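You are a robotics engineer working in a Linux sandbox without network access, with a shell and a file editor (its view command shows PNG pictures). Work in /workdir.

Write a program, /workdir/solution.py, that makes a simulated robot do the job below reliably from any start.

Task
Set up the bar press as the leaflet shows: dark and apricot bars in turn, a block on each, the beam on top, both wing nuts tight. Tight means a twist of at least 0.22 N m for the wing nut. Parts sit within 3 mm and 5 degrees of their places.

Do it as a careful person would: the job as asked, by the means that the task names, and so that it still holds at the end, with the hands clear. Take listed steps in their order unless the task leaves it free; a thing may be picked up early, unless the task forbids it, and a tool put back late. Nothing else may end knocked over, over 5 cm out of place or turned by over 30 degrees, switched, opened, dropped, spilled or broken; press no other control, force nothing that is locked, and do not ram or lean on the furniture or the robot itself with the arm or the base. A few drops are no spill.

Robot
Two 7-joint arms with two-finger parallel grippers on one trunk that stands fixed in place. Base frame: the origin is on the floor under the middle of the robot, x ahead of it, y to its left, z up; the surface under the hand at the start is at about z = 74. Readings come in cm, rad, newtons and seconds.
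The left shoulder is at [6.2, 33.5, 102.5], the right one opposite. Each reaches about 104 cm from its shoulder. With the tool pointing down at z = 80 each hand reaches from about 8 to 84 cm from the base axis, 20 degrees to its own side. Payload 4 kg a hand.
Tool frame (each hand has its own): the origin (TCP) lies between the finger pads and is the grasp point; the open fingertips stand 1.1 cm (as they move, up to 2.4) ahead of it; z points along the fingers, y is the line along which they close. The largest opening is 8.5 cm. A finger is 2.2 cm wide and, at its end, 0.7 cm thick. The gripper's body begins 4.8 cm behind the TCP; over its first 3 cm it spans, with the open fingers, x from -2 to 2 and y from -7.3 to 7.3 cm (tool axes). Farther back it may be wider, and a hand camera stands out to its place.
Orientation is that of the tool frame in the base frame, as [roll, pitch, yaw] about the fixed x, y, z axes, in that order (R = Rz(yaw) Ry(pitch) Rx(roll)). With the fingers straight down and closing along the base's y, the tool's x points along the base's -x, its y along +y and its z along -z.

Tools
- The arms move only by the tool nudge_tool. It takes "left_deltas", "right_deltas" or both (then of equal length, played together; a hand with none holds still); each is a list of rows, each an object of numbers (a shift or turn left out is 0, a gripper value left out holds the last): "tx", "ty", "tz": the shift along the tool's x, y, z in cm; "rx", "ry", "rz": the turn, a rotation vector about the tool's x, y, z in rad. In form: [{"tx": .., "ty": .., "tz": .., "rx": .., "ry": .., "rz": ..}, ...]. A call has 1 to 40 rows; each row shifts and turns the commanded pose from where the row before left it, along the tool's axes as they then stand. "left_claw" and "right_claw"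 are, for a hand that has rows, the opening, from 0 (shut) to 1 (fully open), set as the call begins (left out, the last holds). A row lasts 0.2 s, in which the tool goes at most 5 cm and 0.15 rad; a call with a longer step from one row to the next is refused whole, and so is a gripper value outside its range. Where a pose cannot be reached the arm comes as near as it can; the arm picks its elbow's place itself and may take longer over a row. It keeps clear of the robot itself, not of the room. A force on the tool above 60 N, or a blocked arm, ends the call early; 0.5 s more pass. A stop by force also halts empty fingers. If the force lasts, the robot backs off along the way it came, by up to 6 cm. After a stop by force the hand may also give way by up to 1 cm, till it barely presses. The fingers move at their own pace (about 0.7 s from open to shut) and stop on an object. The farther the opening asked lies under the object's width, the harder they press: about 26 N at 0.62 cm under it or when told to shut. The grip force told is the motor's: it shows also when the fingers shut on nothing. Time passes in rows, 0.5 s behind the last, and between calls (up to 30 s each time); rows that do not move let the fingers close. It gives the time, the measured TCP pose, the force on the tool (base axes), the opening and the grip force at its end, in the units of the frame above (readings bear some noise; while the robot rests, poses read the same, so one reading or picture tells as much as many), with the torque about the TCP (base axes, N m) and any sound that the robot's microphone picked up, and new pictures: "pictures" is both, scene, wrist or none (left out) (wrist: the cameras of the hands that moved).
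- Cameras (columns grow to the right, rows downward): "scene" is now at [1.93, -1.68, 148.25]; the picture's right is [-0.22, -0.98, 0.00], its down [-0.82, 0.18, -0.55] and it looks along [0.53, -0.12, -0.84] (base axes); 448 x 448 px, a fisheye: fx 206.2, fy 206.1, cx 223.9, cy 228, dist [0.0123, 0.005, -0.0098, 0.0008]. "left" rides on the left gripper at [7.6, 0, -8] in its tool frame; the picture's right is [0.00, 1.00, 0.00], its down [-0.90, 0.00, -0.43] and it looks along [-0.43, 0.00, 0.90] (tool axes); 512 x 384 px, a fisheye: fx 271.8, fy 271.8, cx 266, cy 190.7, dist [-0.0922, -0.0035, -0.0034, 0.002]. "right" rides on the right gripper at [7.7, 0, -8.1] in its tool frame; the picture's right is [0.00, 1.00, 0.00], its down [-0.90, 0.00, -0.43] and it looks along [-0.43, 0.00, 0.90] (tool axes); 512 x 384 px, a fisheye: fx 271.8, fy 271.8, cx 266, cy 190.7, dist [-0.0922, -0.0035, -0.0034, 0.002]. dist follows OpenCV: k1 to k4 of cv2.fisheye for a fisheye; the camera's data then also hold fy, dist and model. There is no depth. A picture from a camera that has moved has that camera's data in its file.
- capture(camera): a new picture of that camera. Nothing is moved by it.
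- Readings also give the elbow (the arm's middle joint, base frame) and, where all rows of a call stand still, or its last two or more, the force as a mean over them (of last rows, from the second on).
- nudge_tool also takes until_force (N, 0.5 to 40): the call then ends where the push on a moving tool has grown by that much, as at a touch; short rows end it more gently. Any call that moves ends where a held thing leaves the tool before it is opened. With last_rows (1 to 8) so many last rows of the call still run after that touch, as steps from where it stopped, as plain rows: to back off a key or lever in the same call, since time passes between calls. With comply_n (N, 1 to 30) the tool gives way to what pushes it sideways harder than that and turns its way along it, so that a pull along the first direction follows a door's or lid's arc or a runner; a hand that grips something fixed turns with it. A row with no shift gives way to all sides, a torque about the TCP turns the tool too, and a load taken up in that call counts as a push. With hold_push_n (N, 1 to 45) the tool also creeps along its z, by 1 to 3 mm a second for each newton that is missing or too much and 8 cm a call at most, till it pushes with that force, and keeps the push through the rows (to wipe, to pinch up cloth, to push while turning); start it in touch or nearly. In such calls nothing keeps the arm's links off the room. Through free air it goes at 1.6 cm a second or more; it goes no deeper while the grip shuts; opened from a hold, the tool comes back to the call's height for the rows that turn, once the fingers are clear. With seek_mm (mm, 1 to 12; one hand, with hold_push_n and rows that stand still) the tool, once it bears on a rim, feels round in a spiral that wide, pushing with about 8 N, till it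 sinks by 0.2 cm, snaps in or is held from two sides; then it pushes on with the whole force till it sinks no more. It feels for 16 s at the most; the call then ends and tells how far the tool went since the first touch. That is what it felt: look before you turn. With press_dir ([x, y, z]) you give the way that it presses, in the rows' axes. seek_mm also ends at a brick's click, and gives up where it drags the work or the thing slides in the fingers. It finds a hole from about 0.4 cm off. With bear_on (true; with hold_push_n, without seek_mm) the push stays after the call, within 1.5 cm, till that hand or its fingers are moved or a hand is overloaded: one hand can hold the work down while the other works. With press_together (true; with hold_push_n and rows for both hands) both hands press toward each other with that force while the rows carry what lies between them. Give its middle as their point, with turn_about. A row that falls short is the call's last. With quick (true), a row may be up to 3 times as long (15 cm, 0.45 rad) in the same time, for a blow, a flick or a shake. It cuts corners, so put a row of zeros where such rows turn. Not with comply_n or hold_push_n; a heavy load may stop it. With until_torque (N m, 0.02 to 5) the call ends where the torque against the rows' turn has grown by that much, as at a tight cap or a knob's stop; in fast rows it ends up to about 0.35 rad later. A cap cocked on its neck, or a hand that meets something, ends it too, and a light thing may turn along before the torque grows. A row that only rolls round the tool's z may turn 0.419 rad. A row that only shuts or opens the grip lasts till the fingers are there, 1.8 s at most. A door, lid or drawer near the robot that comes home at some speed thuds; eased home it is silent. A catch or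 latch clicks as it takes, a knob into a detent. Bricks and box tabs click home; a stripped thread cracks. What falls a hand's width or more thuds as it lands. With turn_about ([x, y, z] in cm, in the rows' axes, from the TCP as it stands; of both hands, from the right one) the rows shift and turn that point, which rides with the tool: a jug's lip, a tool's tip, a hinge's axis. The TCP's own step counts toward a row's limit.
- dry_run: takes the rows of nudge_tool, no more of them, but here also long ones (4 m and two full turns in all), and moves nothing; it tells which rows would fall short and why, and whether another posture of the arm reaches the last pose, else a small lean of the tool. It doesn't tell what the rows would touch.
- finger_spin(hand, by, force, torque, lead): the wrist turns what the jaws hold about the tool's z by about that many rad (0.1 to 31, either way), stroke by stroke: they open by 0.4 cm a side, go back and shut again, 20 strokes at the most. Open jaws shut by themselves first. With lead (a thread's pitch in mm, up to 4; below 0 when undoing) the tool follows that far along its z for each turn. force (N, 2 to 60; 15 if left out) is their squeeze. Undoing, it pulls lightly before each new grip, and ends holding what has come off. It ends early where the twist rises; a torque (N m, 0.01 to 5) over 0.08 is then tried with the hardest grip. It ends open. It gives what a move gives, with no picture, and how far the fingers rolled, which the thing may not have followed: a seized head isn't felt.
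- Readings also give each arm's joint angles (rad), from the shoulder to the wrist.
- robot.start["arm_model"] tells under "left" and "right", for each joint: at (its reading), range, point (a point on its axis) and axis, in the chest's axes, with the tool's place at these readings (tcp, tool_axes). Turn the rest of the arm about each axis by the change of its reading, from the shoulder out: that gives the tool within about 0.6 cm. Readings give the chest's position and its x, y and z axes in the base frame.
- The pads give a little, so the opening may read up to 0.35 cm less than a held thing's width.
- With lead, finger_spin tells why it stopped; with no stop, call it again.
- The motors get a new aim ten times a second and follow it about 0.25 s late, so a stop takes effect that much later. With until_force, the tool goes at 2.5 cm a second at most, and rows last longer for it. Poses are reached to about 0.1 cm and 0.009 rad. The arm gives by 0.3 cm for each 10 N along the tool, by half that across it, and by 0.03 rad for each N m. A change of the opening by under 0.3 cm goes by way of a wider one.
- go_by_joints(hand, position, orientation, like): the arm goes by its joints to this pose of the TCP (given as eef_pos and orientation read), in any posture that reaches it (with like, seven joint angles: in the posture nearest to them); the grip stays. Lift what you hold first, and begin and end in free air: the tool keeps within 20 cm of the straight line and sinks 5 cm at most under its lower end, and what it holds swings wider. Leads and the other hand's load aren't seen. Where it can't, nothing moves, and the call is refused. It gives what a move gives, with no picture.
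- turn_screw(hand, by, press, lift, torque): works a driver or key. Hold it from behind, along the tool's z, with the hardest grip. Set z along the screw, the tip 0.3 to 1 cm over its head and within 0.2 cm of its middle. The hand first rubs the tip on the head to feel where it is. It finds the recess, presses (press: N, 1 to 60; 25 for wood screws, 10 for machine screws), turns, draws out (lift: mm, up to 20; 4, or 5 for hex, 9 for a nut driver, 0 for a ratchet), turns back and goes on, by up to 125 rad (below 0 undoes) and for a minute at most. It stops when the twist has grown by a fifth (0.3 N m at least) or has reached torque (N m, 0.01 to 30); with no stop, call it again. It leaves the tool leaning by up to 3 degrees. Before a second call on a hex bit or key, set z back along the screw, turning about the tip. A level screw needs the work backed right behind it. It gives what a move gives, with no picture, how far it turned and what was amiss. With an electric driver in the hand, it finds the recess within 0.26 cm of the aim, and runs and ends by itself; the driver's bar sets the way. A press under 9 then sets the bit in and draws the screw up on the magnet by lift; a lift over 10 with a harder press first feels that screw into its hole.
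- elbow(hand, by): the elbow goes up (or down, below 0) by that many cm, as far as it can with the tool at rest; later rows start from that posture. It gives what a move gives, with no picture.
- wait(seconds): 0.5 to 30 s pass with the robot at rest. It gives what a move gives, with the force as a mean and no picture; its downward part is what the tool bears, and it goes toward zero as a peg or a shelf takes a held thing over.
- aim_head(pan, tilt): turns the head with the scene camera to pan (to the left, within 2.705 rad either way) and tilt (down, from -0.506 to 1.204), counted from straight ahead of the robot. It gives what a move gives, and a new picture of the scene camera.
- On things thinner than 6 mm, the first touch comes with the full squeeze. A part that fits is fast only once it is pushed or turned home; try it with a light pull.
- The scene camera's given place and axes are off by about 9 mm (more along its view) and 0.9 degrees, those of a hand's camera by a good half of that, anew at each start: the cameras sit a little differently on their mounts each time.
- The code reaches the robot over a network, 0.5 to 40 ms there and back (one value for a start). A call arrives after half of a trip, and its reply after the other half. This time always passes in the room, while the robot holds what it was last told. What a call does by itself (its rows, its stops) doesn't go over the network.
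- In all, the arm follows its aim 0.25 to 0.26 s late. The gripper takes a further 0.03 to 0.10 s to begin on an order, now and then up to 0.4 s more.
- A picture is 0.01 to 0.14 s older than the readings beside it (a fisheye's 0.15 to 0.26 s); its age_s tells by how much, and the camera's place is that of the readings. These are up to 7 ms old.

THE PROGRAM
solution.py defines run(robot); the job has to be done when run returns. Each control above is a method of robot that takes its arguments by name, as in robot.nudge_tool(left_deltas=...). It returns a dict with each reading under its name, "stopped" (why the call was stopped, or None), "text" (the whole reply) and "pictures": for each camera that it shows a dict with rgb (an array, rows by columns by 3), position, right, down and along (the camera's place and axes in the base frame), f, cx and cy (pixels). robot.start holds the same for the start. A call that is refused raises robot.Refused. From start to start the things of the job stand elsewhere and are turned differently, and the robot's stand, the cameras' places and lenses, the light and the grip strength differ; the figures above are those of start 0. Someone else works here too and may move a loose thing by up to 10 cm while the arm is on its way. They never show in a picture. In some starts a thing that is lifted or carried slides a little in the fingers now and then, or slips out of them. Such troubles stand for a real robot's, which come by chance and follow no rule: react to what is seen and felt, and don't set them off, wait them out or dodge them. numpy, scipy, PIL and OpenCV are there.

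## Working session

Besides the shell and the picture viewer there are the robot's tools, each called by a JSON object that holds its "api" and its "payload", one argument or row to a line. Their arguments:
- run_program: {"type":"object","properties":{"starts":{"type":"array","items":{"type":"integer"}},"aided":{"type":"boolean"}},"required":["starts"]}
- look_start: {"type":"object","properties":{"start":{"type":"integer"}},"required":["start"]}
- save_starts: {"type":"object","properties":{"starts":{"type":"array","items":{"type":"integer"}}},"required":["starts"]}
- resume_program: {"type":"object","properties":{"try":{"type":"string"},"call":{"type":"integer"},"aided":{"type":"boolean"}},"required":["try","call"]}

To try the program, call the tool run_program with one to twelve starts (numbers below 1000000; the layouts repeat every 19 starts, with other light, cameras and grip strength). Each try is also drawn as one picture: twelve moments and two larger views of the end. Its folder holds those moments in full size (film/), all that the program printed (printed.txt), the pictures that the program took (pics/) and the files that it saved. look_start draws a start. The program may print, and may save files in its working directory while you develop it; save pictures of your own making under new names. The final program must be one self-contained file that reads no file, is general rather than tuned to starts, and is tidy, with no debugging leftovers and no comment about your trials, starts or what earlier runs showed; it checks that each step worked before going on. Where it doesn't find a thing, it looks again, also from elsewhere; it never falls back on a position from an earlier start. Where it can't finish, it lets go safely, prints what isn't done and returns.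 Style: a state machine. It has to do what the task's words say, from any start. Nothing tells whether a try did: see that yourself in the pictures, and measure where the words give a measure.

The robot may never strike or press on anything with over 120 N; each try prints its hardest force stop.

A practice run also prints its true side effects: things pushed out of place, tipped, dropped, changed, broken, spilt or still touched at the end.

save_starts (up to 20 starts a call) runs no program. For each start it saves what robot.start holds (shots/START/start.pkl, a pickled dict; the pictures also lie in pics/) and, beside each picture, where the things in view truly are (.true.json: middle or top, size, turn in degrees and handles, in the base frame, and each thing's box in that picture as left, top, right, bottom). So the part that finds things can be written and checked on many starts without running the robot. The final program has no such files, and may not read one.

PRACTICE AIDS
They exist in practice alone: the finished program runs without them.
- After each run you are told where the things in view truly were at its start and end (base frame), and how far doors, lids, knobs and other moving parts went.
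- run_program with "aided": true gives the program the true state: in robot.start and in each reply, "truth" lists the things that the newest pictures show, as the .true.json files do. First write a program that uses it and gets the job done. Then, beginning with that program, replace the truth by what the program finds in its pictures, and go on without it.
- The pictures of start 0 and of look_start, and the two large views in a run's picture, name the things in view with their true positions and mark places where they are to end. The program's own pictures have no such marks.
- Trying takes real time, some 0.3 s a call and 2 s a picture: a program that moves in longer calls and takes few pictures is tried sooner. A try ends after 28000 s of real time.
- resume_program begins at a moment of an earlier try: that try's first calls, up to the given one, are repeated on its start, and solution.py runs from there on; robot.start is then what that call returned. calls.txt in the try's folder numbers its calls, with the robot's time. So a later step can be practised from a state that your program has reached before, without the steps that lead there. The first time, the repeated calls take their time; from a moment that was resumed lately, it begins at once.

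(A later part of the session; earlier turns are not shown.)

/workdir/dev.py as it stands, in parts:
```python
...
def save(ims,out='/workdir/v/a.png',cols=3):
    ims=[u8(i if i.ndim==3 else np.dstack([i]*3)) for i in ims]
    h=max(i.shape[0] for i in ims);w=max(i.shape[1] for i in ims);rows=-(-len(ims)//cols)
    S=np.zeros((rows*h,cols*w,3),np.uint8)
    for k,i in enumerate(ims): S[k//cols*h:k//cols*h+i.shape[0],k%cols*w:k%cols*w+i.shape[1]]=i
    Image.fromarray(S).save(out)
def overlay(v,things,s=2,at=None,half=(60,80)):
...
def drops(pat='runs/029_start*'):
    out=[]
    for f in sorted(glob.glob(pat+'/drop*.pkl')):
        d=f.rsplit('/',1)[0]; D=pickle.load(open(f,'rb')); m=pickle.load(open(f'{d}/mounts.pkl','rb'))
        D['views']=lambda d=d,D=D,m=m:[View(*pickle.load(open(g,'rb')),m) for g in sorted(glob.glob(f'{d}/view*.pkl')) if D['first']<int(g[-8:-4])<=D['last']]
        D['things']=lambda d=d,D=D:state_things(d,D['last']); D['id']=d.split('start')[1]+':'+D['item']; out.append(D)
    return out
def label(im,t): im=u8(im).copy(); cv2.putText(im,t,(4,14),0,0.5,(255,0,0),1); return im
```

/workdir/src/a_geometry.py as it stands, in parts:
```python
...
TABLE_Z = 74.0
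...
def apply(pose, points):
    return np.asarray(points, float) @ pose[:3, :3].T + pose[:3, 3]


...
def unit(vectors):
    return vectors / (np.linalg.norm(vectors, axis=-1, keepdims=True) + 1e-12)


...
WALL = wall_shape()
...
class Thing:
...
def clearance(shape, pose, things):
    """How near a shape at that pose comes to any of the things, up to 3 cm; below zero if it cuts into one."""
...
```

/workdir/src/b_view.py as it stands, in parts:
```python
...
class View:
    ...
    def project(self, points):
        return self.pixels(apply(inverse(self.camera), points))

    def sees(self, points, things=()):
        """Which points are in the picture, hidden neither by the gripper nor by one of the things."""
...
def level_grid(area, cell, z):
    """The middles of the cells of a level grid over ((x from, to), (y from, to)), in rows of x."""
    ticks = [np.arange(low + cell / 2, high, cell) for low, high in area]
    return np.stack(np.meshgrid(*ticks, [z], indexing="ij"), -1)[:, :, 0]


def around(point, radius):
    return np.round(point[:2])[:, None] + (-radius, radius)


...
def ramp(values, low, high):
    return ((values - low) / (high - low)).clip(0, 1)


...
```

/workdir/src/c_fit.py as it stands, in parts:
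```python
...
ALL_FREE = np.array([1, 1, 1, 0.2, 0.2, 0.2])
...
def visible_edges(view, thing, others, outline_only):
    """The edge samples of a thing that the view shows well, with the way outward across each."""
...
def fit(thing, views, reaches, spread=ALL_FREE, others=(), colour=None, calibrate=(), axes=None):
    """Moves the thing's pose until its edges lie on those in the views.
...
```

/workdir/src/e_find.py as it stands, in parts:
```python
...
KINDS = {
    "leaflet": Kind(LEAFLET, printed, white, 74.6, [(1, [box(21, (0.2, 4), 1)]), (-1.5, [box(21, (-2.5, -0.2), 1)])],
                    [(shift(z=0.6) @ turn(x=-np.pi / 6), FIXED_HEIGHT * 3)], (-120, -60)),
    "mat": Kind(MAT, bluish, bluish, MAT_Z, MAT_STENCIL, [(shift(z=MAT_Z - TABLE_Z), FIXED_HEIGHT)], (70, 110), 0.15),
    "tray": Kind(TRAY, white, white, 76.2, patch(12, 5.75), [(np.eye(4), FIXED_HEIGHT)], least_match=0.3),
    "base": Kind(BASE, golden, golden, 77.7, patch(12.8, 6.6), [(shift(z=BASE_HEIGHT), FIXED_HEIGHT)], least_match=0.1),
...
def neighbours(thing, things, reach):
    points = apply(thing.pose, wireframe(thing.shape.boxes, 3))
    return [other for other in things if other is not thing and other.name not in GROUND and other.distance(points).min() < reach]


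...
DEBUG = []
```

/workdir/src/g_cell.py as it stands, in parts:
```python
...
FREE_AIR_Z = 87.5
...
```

View /workdir/v/a.png

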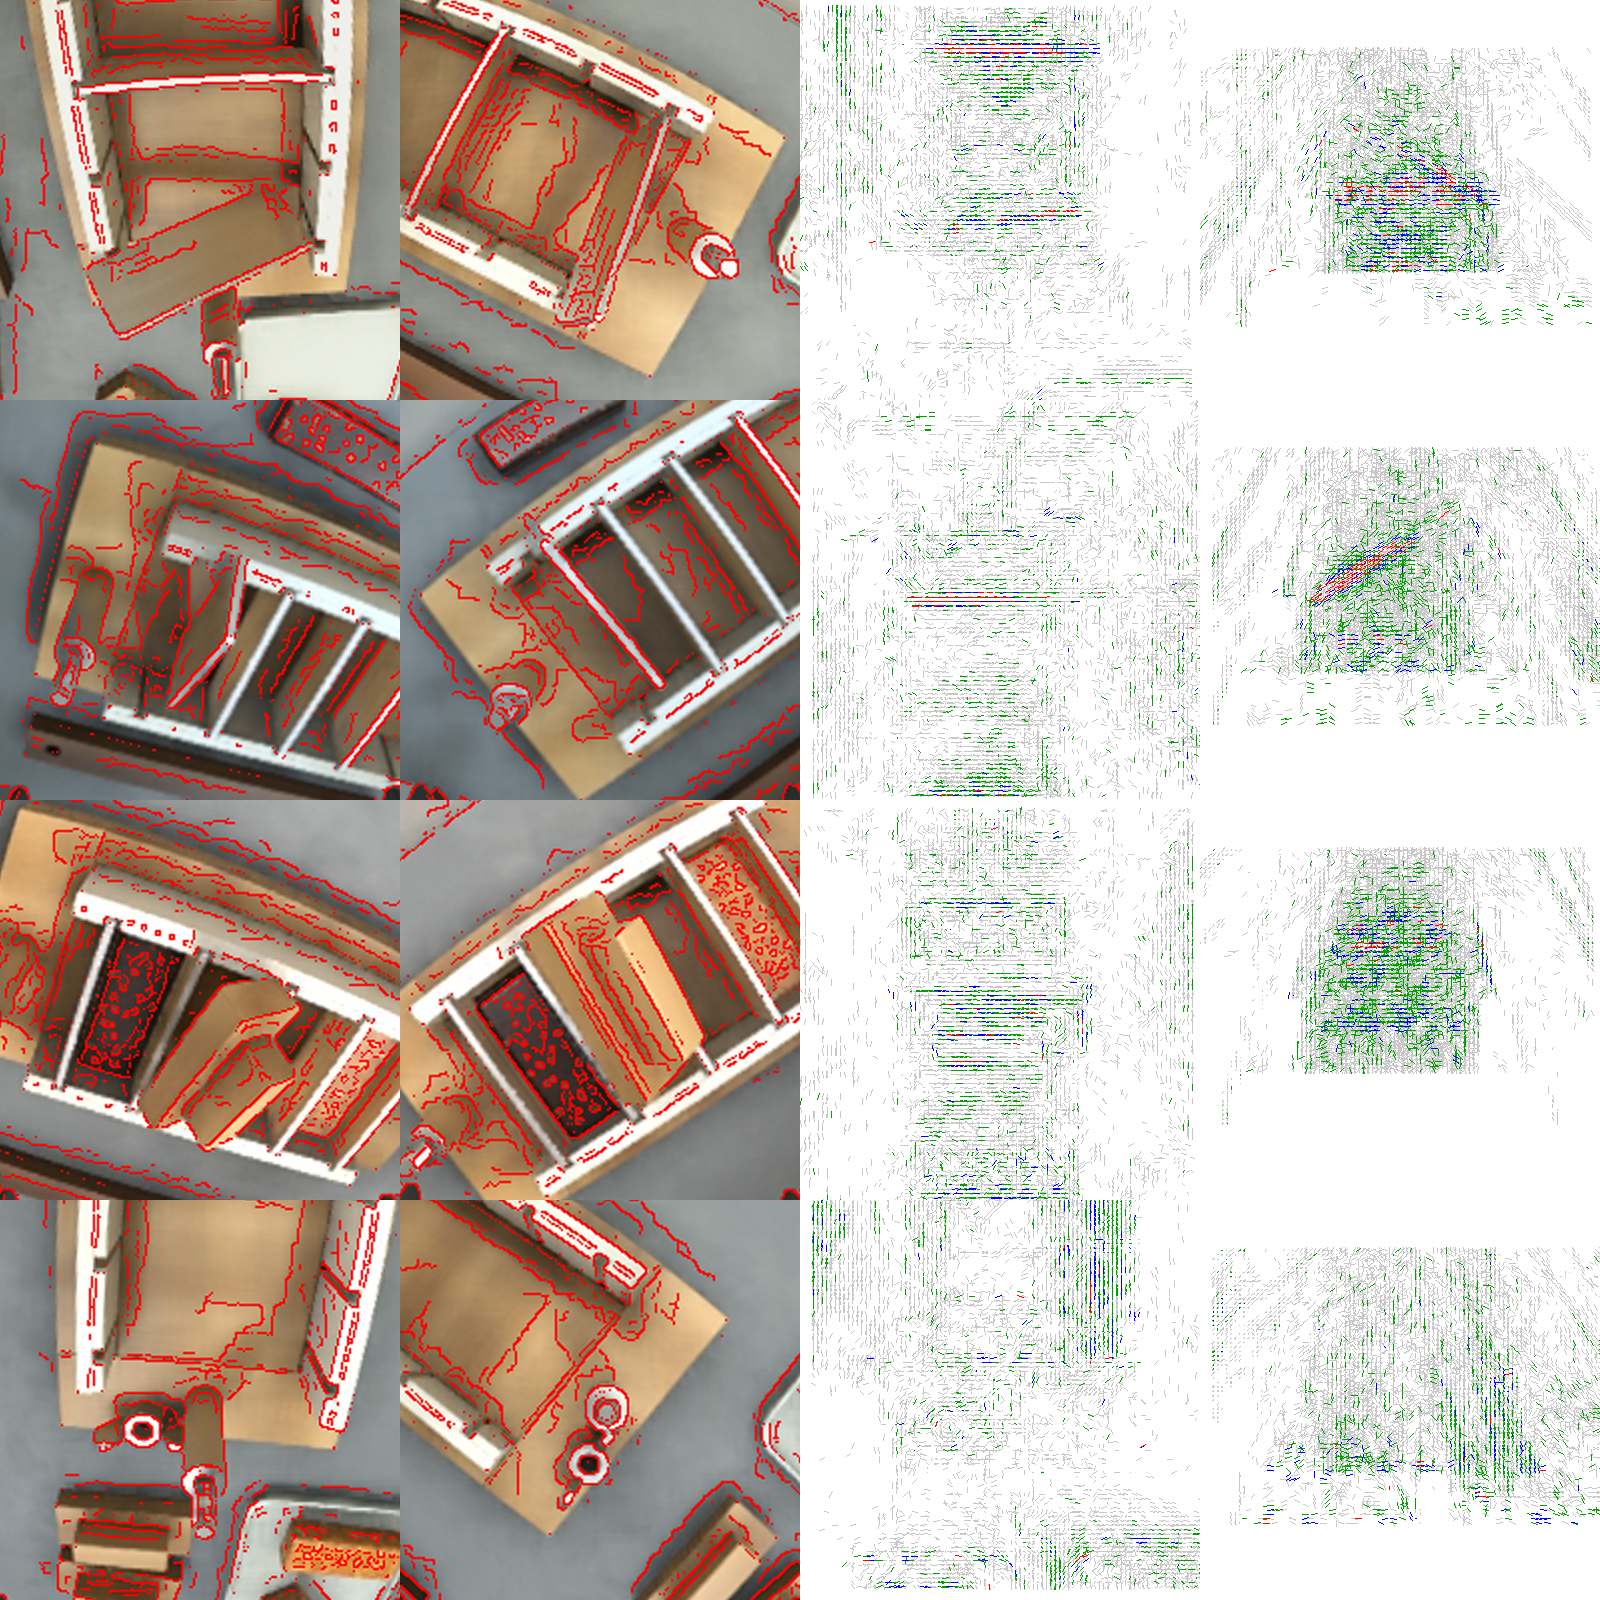

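```bash
cd /workdir; cat > src/e_locate.py <<'E'
# ---------------------------------------------------------------- finding a fallen thing

class StrangeEdges:
    """The edges in a view that no known thing accounts for."""

    def __init__(self, view, things):
        smooth = cv2.GaussianBlur(np.sqrt(view.rgb), (0, 0), 0.7) * 100
        dx, dy = (cv2.Sobel(smooth, -1, k, 1 - k) for k in (1, 0))
        pixels = np.argwhere(cv2.Canny(dx.astype(np.int16), dy.astype(np.int16), 110, 240, L2gradient=True))[:, ::-1]
        slopes = np.stack([dx, dy], -1)[pixels[:, 1], pixels[:, 0]]
        slopes = slopes[np.arange(len(slopes)), np.linalg.norm(slopes, axis=2).argmax(1)]
        across, weight = unit(slopes), ramp(np.linalg.norm(slopes, axis=1), -200, 600)
        for thing in (thing for thing in things if len(thing.shape.points)):
            points, outward = visible_edges(view, thing, neighbours(thing, things, 4), False)
            if len(points) > 3:
                known = view.project(apply(thing.pose, points))
                normals = unit(view.project(apply(thing.pose, points + 0.01 * outward)) - known)
                distance, nearest = cKDTree(known).query(pixels, 4)
                off = np.abs(((pixels[:, None] - known[nearest]) * normals[nearest]).sum(-1))
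                parallel = np.abs((across[:, None] * normals[nearest]).sum(-1)) > 0.9
                weight[((distance < 6) & (off < 1.6) & parallel).any(1)] = 0
        pixels, edges = pixels[weight > 0], np.c_[across, weight][weight > 0]
        distance, nearest = cKDTree(pixels).query(np.moveaxis(np.indices(view.rgb.shape[:2])[::-1], 0, -1))
        self.view, self.table = view, np.dstack([distance, edges[nearest]]).astype(np.float32)

    def near(self, pixels):
        """For the nearest edge to each pixel: its distance, the way across it, and its weight."""
        column, row = (np.round(pixels[..., k]).astype(int).clip(0, self.table.shape[1 - k] - 1) for k in (0, 1))
        found = self.table[row, column]
        return found[..., 0], found[..., 1:3], found[..., 3]

    def support(self, points, tangents, tolerance):
        """How well edges in the view, within so many pixels, bear out these pieces of edges in space."""
        pixels = self.view.project(points)
        distance, across, weight = self.near(pixels)
        skew = (unit(self.view.project(points + 0.05 * tangents) - pixels) * across).sum(-1)
        return weight * np.exp(-(distance / tolerance) ** 2 - (skew / 0.3) ** 2)


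def edges_in_space(pictures, points, things):
    """Those of the points on which edges from several views meet, with the edge's direction and weight at each."""
    def weights(picture, points):
        distance, _, weight = picture.near(picture.view.project(points))
        return weight * (distance < 1.5)

    points = points[sum(weights(picture, points) > 0 for picture in pictures) >= 3]
    planes = []
    for picture in pictures:
        pixels = picture.view.project(points)
        slopes = [((picture.view.project(points + step) - pixels) * picture.near(pixels)[1]).sum(1) for step in 0.01 * np.eye(3)]
        planes.append(unit(np.transpose(slopes)) * np.sqrt(weights(picture, points) * picture.view.sees(points, things))[:, None])
    spreads, axes = np.linalg.eigh(np.einsum("vni,vnj->nij", planes, planes))
    weight = spreads.sum(1) - 40 * spreads[:, 0]
    keep = (weight > 2) & (spreads[:, 1] > 0.1)
    return points[keep], axes[keep, :, 0], weight[keep]


def frames_along(points, directions, random):
    """A pose at each point, with its x along the direction and any roll about it."""
    sideways = unit(np.cross(directions, random.normal(size=directions.shape)))
    frames = np.tile(np.eye(4), (len(points), 1, 1))
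    frames[:, :3] = np.stack([directions, sideways, np.cross(directions, sideways), points], -1)
    return frames


def locate(name, views, centre, things):
    """Guesses at a thing that lies anyhow near the centre: its edges are laid at random on strange ones, and the best tries bred."""
    shape, random = KINDS[name].shape, np.random.default_rng(len(things))
    things = [thing for thing in things if thing.distance(centre[None])[0] < 22]
    pictures = [StrangeEdges(view, things) for view in views]
    area = around(centre, 9 + shape.high[0] / 2)
    grid = np.concatenate([level_grid(area, 0.2, z).reshape(-1, 3) for z in np.arange(TABLE_Z + 0.2, FREE_AIR_Z, 0.2)])
    points, directions, weights = edges_in_space(pictures, grid, things)
    if not len(points):
        return []
    outer = np.flatnonzero((np.abs(shape.points - shape.middle) > (shape.high - shape.low) / 2 - 0.01).sum(1) >= 2) \
        if shape is WALL else np.arange(len(shape.points))

    def merit(poses, samples, tolerance):
        picks = outer[np.linspace(0, len(outer) - 1, samples).astype(int)]
        turns = poses[:, :3, :3].transpose(0, 2, 1)
        places, tangents = shape.points[picks] @ turns + poses[:, None, :3, 3], shape.tangents[picks] @ turns
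        return sum(picture.support(places, tangents, tolerance) for picture in pictures).mean(1)

    def best_apart(poses, merits, count, apart):
        order = np.argsort(-merits)
        keys = np.c_[poses[:, :3, :3] @ shape.middle + poses[:, :3, 3], 2.5 * np.abs(poses[:, :3, 0]), 1.5 * np.abs(poses[:, :3, 2])]
        _, first = np.unique(np.round(keys[order] / apart), axis=0, return_index=True)
        return poses[order[np.sort(first)[:count]]]

    seen, own = random.choice(len(points), 60000, p=weights ** 4 / (weights ** 4).sum()), random.choice(outer, 60000)
    poses = (frames_along(points[seen], directions[seen] * random.choice((-1, 1), (len(seen), 1)), random)
             @ np.linalg.inv(frames_along(shape.points[own], shape.tangents[own], random)))
    floor = (poses[:, 2, :3] @ shape.corners.T).min(1) + poses[:, 2, 3]
    poses = poses[floor > TABLE_Z - 0.5]
    poses = best_apart(poses, merit(poses, 24, 5), 600, 0.8)
    for size, count in ((0.4, 300), (0.3, 150), (0.2, 80), (0.15, 40), (0.1, 25), (0.06, 12)):
        steps = np.tile(np.eye(4), (6000, 1, 1))
        steps[:, :3, :3] = Rotation.from_rotvec(random.normal(size=(6000, 3)) * size / np.array([2, *[max(shape.high[0], 2)] * 2])).as_matrix()
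        steps[:, :3, 3] = random.normal(size=(6000, 3)) * size * (1.5, 0.6, 0.6) + shape.middle - steps[:, :3, :3] @ shape.middle
        poses = np.concatenate([poses, np.resize(poses, steps.shape) @ steps])
        merits = merit(poses, 48, 1.5 + 7 * size)
        poses = best_apart(poses, merits, count, 0.8)
    DEBUG.append(merit(poses, 200, 1.5))
    return [Thing(name, shape, pose) for pose in poses]
E
cat > t10.py <<'E'
exec(open('/workdir/dev.py').read())
import sys,os
TN={'wall':'side wall','plate':'cross plate','block':'press block','beam':'press beam','nut':'wing nut'}
ims=[];extra={}
for D in drops():
    s=D['id'].split(':')[0]
    if s not in sys.argv[2:]: continue
    V=D['views'](); T=D['things']()+extra.get(s,[]); c=D['pose'][:3,3]*(1,1,0)+(0,0,78); t0=time.time()
    G=locate(D['name'],V,c,T); t1=time.time()
    tr={tuple(t['centre']):t for x in D['truth'] for t in x if t['name']==TN.get(D['name'],D['name'])}
    tr=[t for t in tr.values() if not any(np.linalg.norm(k.middle-t['centre'])<0.5 for k in T if k.name==D['name'])]
    res=[]
    for g,m0 in zip(G,DEBUG[-1]):
        o=neighbours(g,T,10); m=fit(g,V,(4,3,2,2),ALL_FREE,o)
        res.append((m,m0,clearance(g.shape,g.pose,T),min([np.linalg.norm(g.middle-t['centre']) for t in tr],default=9),g))
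    print(D['id'],D['name'],f'{t1-t0:.0f}+{time.time()-t1:.0f}s',[(t['centre'],t['tilt']) for t in tr])
    print('    ',' '.join(f'[{m:.2f} {m0:.2f} c{c_:.1f} e{e:.1f}]' for m,m0,c_,e,g in res[:8]),flush=True)
    g=max(res,key=lambda r:r[0]+0.3*r[1]+0.5*min(0,r[2]+0.2))[-1]; extra.setdefault(s,[]).append(g)
    ims+=[label(overlay(V[k],[g],2,at=g.middle,half=(60,75)),D['id']) for k in (1,4)]
save(ims,f'/workdir/v/{sys.argv[1]}.png',cols=6)
E
(OMP_NUM_THREADS=1 python t10.py a 13 15 17 > /tmp/a.txt 2>&1 &); OMP_NUM_THREADS=1 timeout 560 python t10.py b 18 2 5 6; cat /tmp/a.txt
```

```text
18:11a block 31+3s [([57.1, 1.4, 82.3], 11)]
     [0.78 1.81 c-0.0 e0.1] [0.78 1.70 c-0.0 e0.1] [0.77 1.72 c-0.0 e0.1] [0.77 1.66 c-0.0 e0.1] [0.74 1.56 c-0.1 e0.1] [0.62 1.54 c-0.1 e0.1] [0.77 1.49 c-0.1 e0.1] [0.78 1.32 c-0.0 e0.1]
18:14h block 30+3s [([56.7, -9.2, 82.3], 11)]
     [0.72 1.70 c-0.0 e0.1] [0.72 1.68 c-0.0 e0.1] [0.71 1.68 c-0.0 e0.1] [0.71 1.77 c-0.0 e0.1] [0.71 1.34 c-0.0 e0.1] [0.71 1.34 c-0.0 e0.1] [0.72 1.38 c-0.0 e0.1] [0.71 1.39 c-0.0 e0.1]
18:13h block 29+3s [([56.4, -1.8, 81.6], 180)]
     [0.81 1.50 c-0.0 e0.1] [0.54 1.54 c0.1 e2.0] [0.81 1.39 c-0.0 e0.1] [0.55 1.55 c0.1 e2.0] [0.55 1.52 c0.1 e2.0] [0.55 1.49 c0.1 e2.0] [0.81 1.35 c-0.0 e0.1] [0.81 1.33 c-0.0 e0.1]
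18:15h beam 35+3s []
     [0.77 2.44 c-0.6 e9.0] [0.78 2.22 c-0.6 e9.0] [0.36 1.98 c-0.0 e9.0] [0.77 1.97 c-0.6 e9.0] [0.76 1.87 c-0.6 e9.0] [0.78 1.96 c-0.6 e9.0] [0.36 1.80 c-0.0 e9.0] [0.78 1.83 c-0.6 e9.0]
18:16a nut 22+2s []
     [0.66 1.72 c-0.2 e9.0] [0.67 1.69 c-0.2 e9.0] [0.67 1.71 c-0.2 e9.0] [0.66 1.51 c-0.2 e9.0] [0.66 1.48 c-0.2 e9.0] [0.62 1.48 c-0.2 e9.0] [0.67 1.39 c-0.2 e9.0] [0.67 1.35 c-0.2 e9.0]
2:0l wall 25+3s [([67.1, 36.9, 79.2], 0)]
     [0.79 3.24 c-1.1 e0.0] [0.53 2.56 c-1.1 e0.4] [0.51 2.50 c-1.1 e1.8] [0.79 2.78 c-1.1 e0.0] [0.51 2.46 c-1.1 e1.9] [0.73 2.48 c-1.2 e0.1] [0.61 2.35 c-1.2 e0.2] [0.56 2.22 c-1.2 e0.3]
2:1m wall 28+3s [([61.5, 29.0, 79.3], 8)]
     [0.84 3.02 c-1.1 e0.1] [0.85 2.82 c-1.1 e0.1] [0.85 2.79 c-1.1 e0.1] [0.85 2.66 c-1.1 e0.1] [0.62 2.43 c-1.2 e1.8] [0.62 2.43 c-1.2 e1.8] [0.62 2.28 c-1.2 e1.8] [0.62 2.14 c-1.2 e1.8]
2:17l nut 19+2s []
     [0.69 2.04 c-0.0 e9.0] [0.70 1.99 c-0.0 e9.0] [0.70 2.08 c-0.0 e9.0] [0.70 1.98 c-0.0 e9.0] [0.70 2.03 c-0.0 e9.0] [0.70 1.97 c-0.0 e9.0] [0.70 1.96 c-0.0 e9.0] [0.70 1.86 c-0.0 e9.0]
2:15m beam 29+3s []
     [0.88 2.54 c0.0 e9.0] [0.88 2.23 c0.0 e9.0] [0.88 2.05 c0.0 e9.0] [0.88 1.96 c0.0 e9.0] [0.88 2.00 c0.0 e9.0] [0.35 1.93 c1.2 e9.0] [0.88 1.85 c0.0 e9.0] [0.88 1.94 c0.0 e9.0]
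5:1a wall 26+3s [([44.3, 3.1, 79.5], 3)]
     [0.77 2.10 c0.0 e0.0] [0.56 1.75 c-0.3 e1.9] [0.56 1.79 c0.1 e0.5] [0.56 1.82 c0.1 e0.5] [0.56 1.84 c0.0 e0.4] [0.75 2.05 c0.0 e0.0] [0.64 1.86 c0.0 e0.0] [0.59 1.88 c-0.2 e0.5]
5:15l beam 27+2s []
     [0.89 3.11 c-0.9 e9.0] [0.89 2.74 c-0.9 e9.0] [0.89 2.65 c-0.9 e9.0] [0.89 2.58 c-0.9 e9.0] [0.35 2.43 c1.0 e9.0] [0.35 2.39 c1.0 e9.0] [0.47 2.43 c1.0 e9.0] [0.37 2.47 c1.1 e9.0]
5:16m nut 20+2s []
     [0.78 2.01 c-0.0 e9.0] [0.77 1.96 c-0.0 e9.0] [0.77 1.71 c-0.0 e9.0] [0.78 1.68 c-0.0 e9.0] [0.77 1.59 c-0.0 e9.0] [0.77 1.70 c-0.0 e9.0] [0.46 1.62 c-0.0 e9.0] [0.61 1.58 c-0.1 e9.0]
6:0h wall 24+3s [([36.3, 3.4, 76.8], 113)]
     [0.52 2.70 c-0.0 e0.1] [0.52 2.79 c-0.0 e0.1] [0.52 2.82 c-0.0 e0.1] [0.52 2.78 c-0.0 e0.1] [0.52 2.76 c-0.0 e0.1] [0.52 2.72 c-0.0 e0.1] [0.52 2.72 c-0.0 e0.1] [0.53 2.67 c-0.0 e0.1]
6:1h wall 27+2s [([50.6, 2.0, 79.5], 3)]
     [0.57 1.75 c-0.3 e1.9] [0.56 1.80 c-0.4 e1.4] [0.75 2.06 c0.0 e0.1] [0.75 1.93 c0.0 e0.1] [0.24 1.55 c3.0 e4.4] [0.75 1.98 c0.0 e0.1] [0.23 1.58 c3.0 e4.5] [0.77 1.93 c-0.0 e0.1]
13:2a plate 22+2s [([56.8, 1.0, 79.6], 0)]
     [0.61 1.98 c-0.1 e1.2] [0.55 1.93 c-0.3 e1.3] [0.56 1.96 c-0.2 e1.3] [0.57 1.96 c-0.2 e1.3] [0.80 2.03 c-0.0 e0.0] [0.72 1.94 c-0.3 e0.6] [0.72 1.91 c-0.3 e0.6] [0.79 2.00 c0.0 e0.1]
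13:5a plate 25+3s [([56.9, 8.2, 79.6], 0)]
     [0.82 2.10 c-0.0 e0.1] [0.82 2.12 c-0.0 e0.1] [0.63 1.98 c-0.1 e1.1] [0.69 1.96 c-0.1 e0.9] [0.73 2.14 c-0.3 e0.6] [0.79 2.09 c-0.2 e0.1] [0.69 1.95 c-0.1 e0.9] [0.63 2.00 c-0.1 e1.0]
13:6h plate 24+2s [([56.2, -6.3, 81.3], 31)]
     [0.78 2.31 c-0.0 e0.1] [0.79 2.27 c-0.0 e0.1] [0.79 2.23 c-0.0 e0.1] [0.78 2.25 c-0.0 e0.0] [0.79 2.33 c-0.0 e0.1] [0.78 2.30 c-0.0 e0.1] [0.78 2.30 c-0.0 e0.0] [0.78 2.23 c-0.0 e0.1]
13:3h plate 26+3s [([56.6, -7.1, 79.7], 90), ([57.8, 5.4, 81.5], 31)]
     [0.83 2.41 c0.0 e0.0] [0.83 2.33 c0.0 e0.0] [0.83 2.02 c0.0 e0.0] [0.78 2.14 c-0.3 e0.7] [0.77 2.14 c-0.3 e0.7] [0.83 1.96 c0.0 e0.0] [0.78 2.05 c-0.3 e0.7] [0.83 1.91 c0.0 e0.0]
13:16a nut 23+2s []
     [0.60 1.92 c-0.1 e9.0] [0.60 1.79 c-0.1 e9.0] [0.43 1.37 c-0.2 e9.0] [0.61 1.50 c-0.1 e9.0] [0.60 1.45 c-0.1 e9.0] [0.41 1.29 c-0.2 e9.0] [0.43 1.27 c-0.1 e9.0] [0.44 1.31 c-0.1 e9.0]
13:17a nut 24+2s []
     [0.71 1.97 c-0.6 e9.0] [0.30 1.95 c-0.9 e9.0] [0.62 1.94 c-0.5 e9.0] [0.60 1.88 c-0.5 e9.0] [0.63 1.94 c-0.6 e9.0] [0.64 1.98 c-0.5 e9.0] [0.66 1.87 c-0.6 e9.0] [0.61 1.87 c-0.5 e9.0]
15:4a plate 23+2s [([46.8, -7.6, 79.6], 0)]
     [0.71 1.97 c-0.0 e0.7] [0.69 2.00 c-0.0 e0.7] [0.70 1.87 c-0.0 e0.7] [0.70 1.90 c-0.0 e0.7] [0.78 2.06 c-0.0 e0.1] [0.78 2.01 c-0.0 e0.1] [0.65 1.88 c-0.0 e0.8] [0.70 1.89 c-0.0 e0.8]
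15:5h plate 25+2s [([33.8, 18.5, 77.6], 0), ([47.8, 2.0, 81.5], 31)]
     [0.82 2.54 c-0.0 e0.0] [0.82 2.37 c-0.0 e0.0] [0.82 2.38 c-0.0 e0.0] [0.82 2.37 c-0.0 e0.0] [0.82 2.20 c-0.0 e0.0] [0.74 2.18 c-0.2 e0.3] [0.82 2.22 c-0.0 e0.0] [0.79 2.12 c-0.1 e0.1]
15:6a plate 27+2s [([46.8, -11.2, 79.6], 0)]
     [0.78 1.97 c-0.0 e0.1] [0.76 1.99 c-0.2 e0.8] [0.76 1.83 c-0.2 e0.8] [0.79 1.97 c-0.0 e0.1] [0.71 1.86 c-0.2 e1.0] [0.71 1.81 c-0.2 e1.1] [0.79 1.95 c-0.0 e0.1] [0.70 1.74 c-0.2 e1.0]
15:11h block 29+3s [([46.2, 2.6, 81.2], 27)]
     [0.85 2.28 c-0.1 e0.1] [0.85 2.22 c-0.1 e0.1] [0.84 2.07 c-0.1 e0.1] [0.85 2.14 c-0.1 e0.1] [0.85 1.95 c-0.1 e0.1] [0.85 1.92 c-0.1 e0.1] [0.84 1.89 c-0.1 e0.1] [0.85 1.76 c-0.1 e0.1]
15:15a beam 35+3s []
     [0.70 1.95 c-0.8 e9.0] [0.71 1.96 c-0.8 e9.0] [0.71 1.63 c-0.8 e9.0] [0.70 1.66 c-0.8 e9.0] [0.59 1.70 c-0.8 e9.0] [0.71 1.56 c-0.8 e9.0] [0.56 1.72 c-0.8 e9.0] [0.71 1.65 c-0.8 e9.0]
17:7h dark bar 26+2s [([46.5, 7.4, 78.8], 180)]
     [0.43 1.17 c-0.1 e1.4] [0.82 1.27 c-0.1 e0.2] [0.43 1.14 c-0.1 e1.4] [0.74 1.26 c-0.1 e0.1] [0.47 1.13 c-0.1 e1.4] [0.45 1.15 c-0.1 e1.4] [0.24 1.21 c-0.5 e16.3] [0.44 1.19 c-0.0 e1.7]
17:10h apricot bar 26+2s [([46.8, -3.2, 78.8], 0)]
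     [0.47 1.85 c-0.1 e1.9] [0.45 1.79 c-0.1 e1.8] [0.58 1.62 c-0.3 e0.2] [0.44 1.63 c-0.1 e2.0] [0.47 1.59 c-0.1 e1.7] [0.45 1.60 c-0.2 e1.8] [0.54 1.55 c-0.1 e1.6] [0.40 1.51 c-0.1 e2.0]
17:12h block 31+3s [([47.0, 3.2, 82.8], 43)]
     [0.74 2.07 c-0.0 e0.0] [0.74 2.00 c-0.0 e0.0] [0.74 1.74 c-0.0 e0.0] [0.74 1.73 c-0.0 e0.0] [0.74 1.69 c-0.0 e0.0] [0.74 1.48 c-0.0 e0.0] [0.74 1.40 c-0.0 e0.0] [0.74 1.52 c-0.0 e0.0]
```

```bash
cd /workdir; sleep 45; tail -4 /tmp/a.txt; python - <<'E'
from PIL import Image
a=Image.open('v/a.png');b=Image.open('v/b.png');print(a.size,b.size)
E
```

```text
17:12h block 31+3s [([47.0, 3.2, 82.8], 43)]
     [0.74 2.07 c-0.0 e0.0] [0.74 2.00 c-0.0 e0.0] [0.74 1.74 c-0.0 e0.0] [0.74 1.73 c-0.0 e0.0] [0.74 1.69 c-0.0 e0.0] [0.74 1.48 c-0.0 e0.0] [0.74 1.40 c-0.0 e0.0] [0.74 1.52 c-0.0 e0.0]
17:16h nut 25+2s []
     [0.59 1.52 c-0.0 e9.0] [0.59 1.42 c-0.0 e9.0] [0.59 1.50 c-0.0 e9.0] [0.60 1.57 c-0.0 e9.0] [0.59 1.31 c-0.0 e9.0] [0.60 1.34 c-0.0 e9.0] [0.46 1.33 c-0.7 e9.0] [0.49 1.24 c-0.7 e9.0]
(1600, 1600) (1800, 1200)
```

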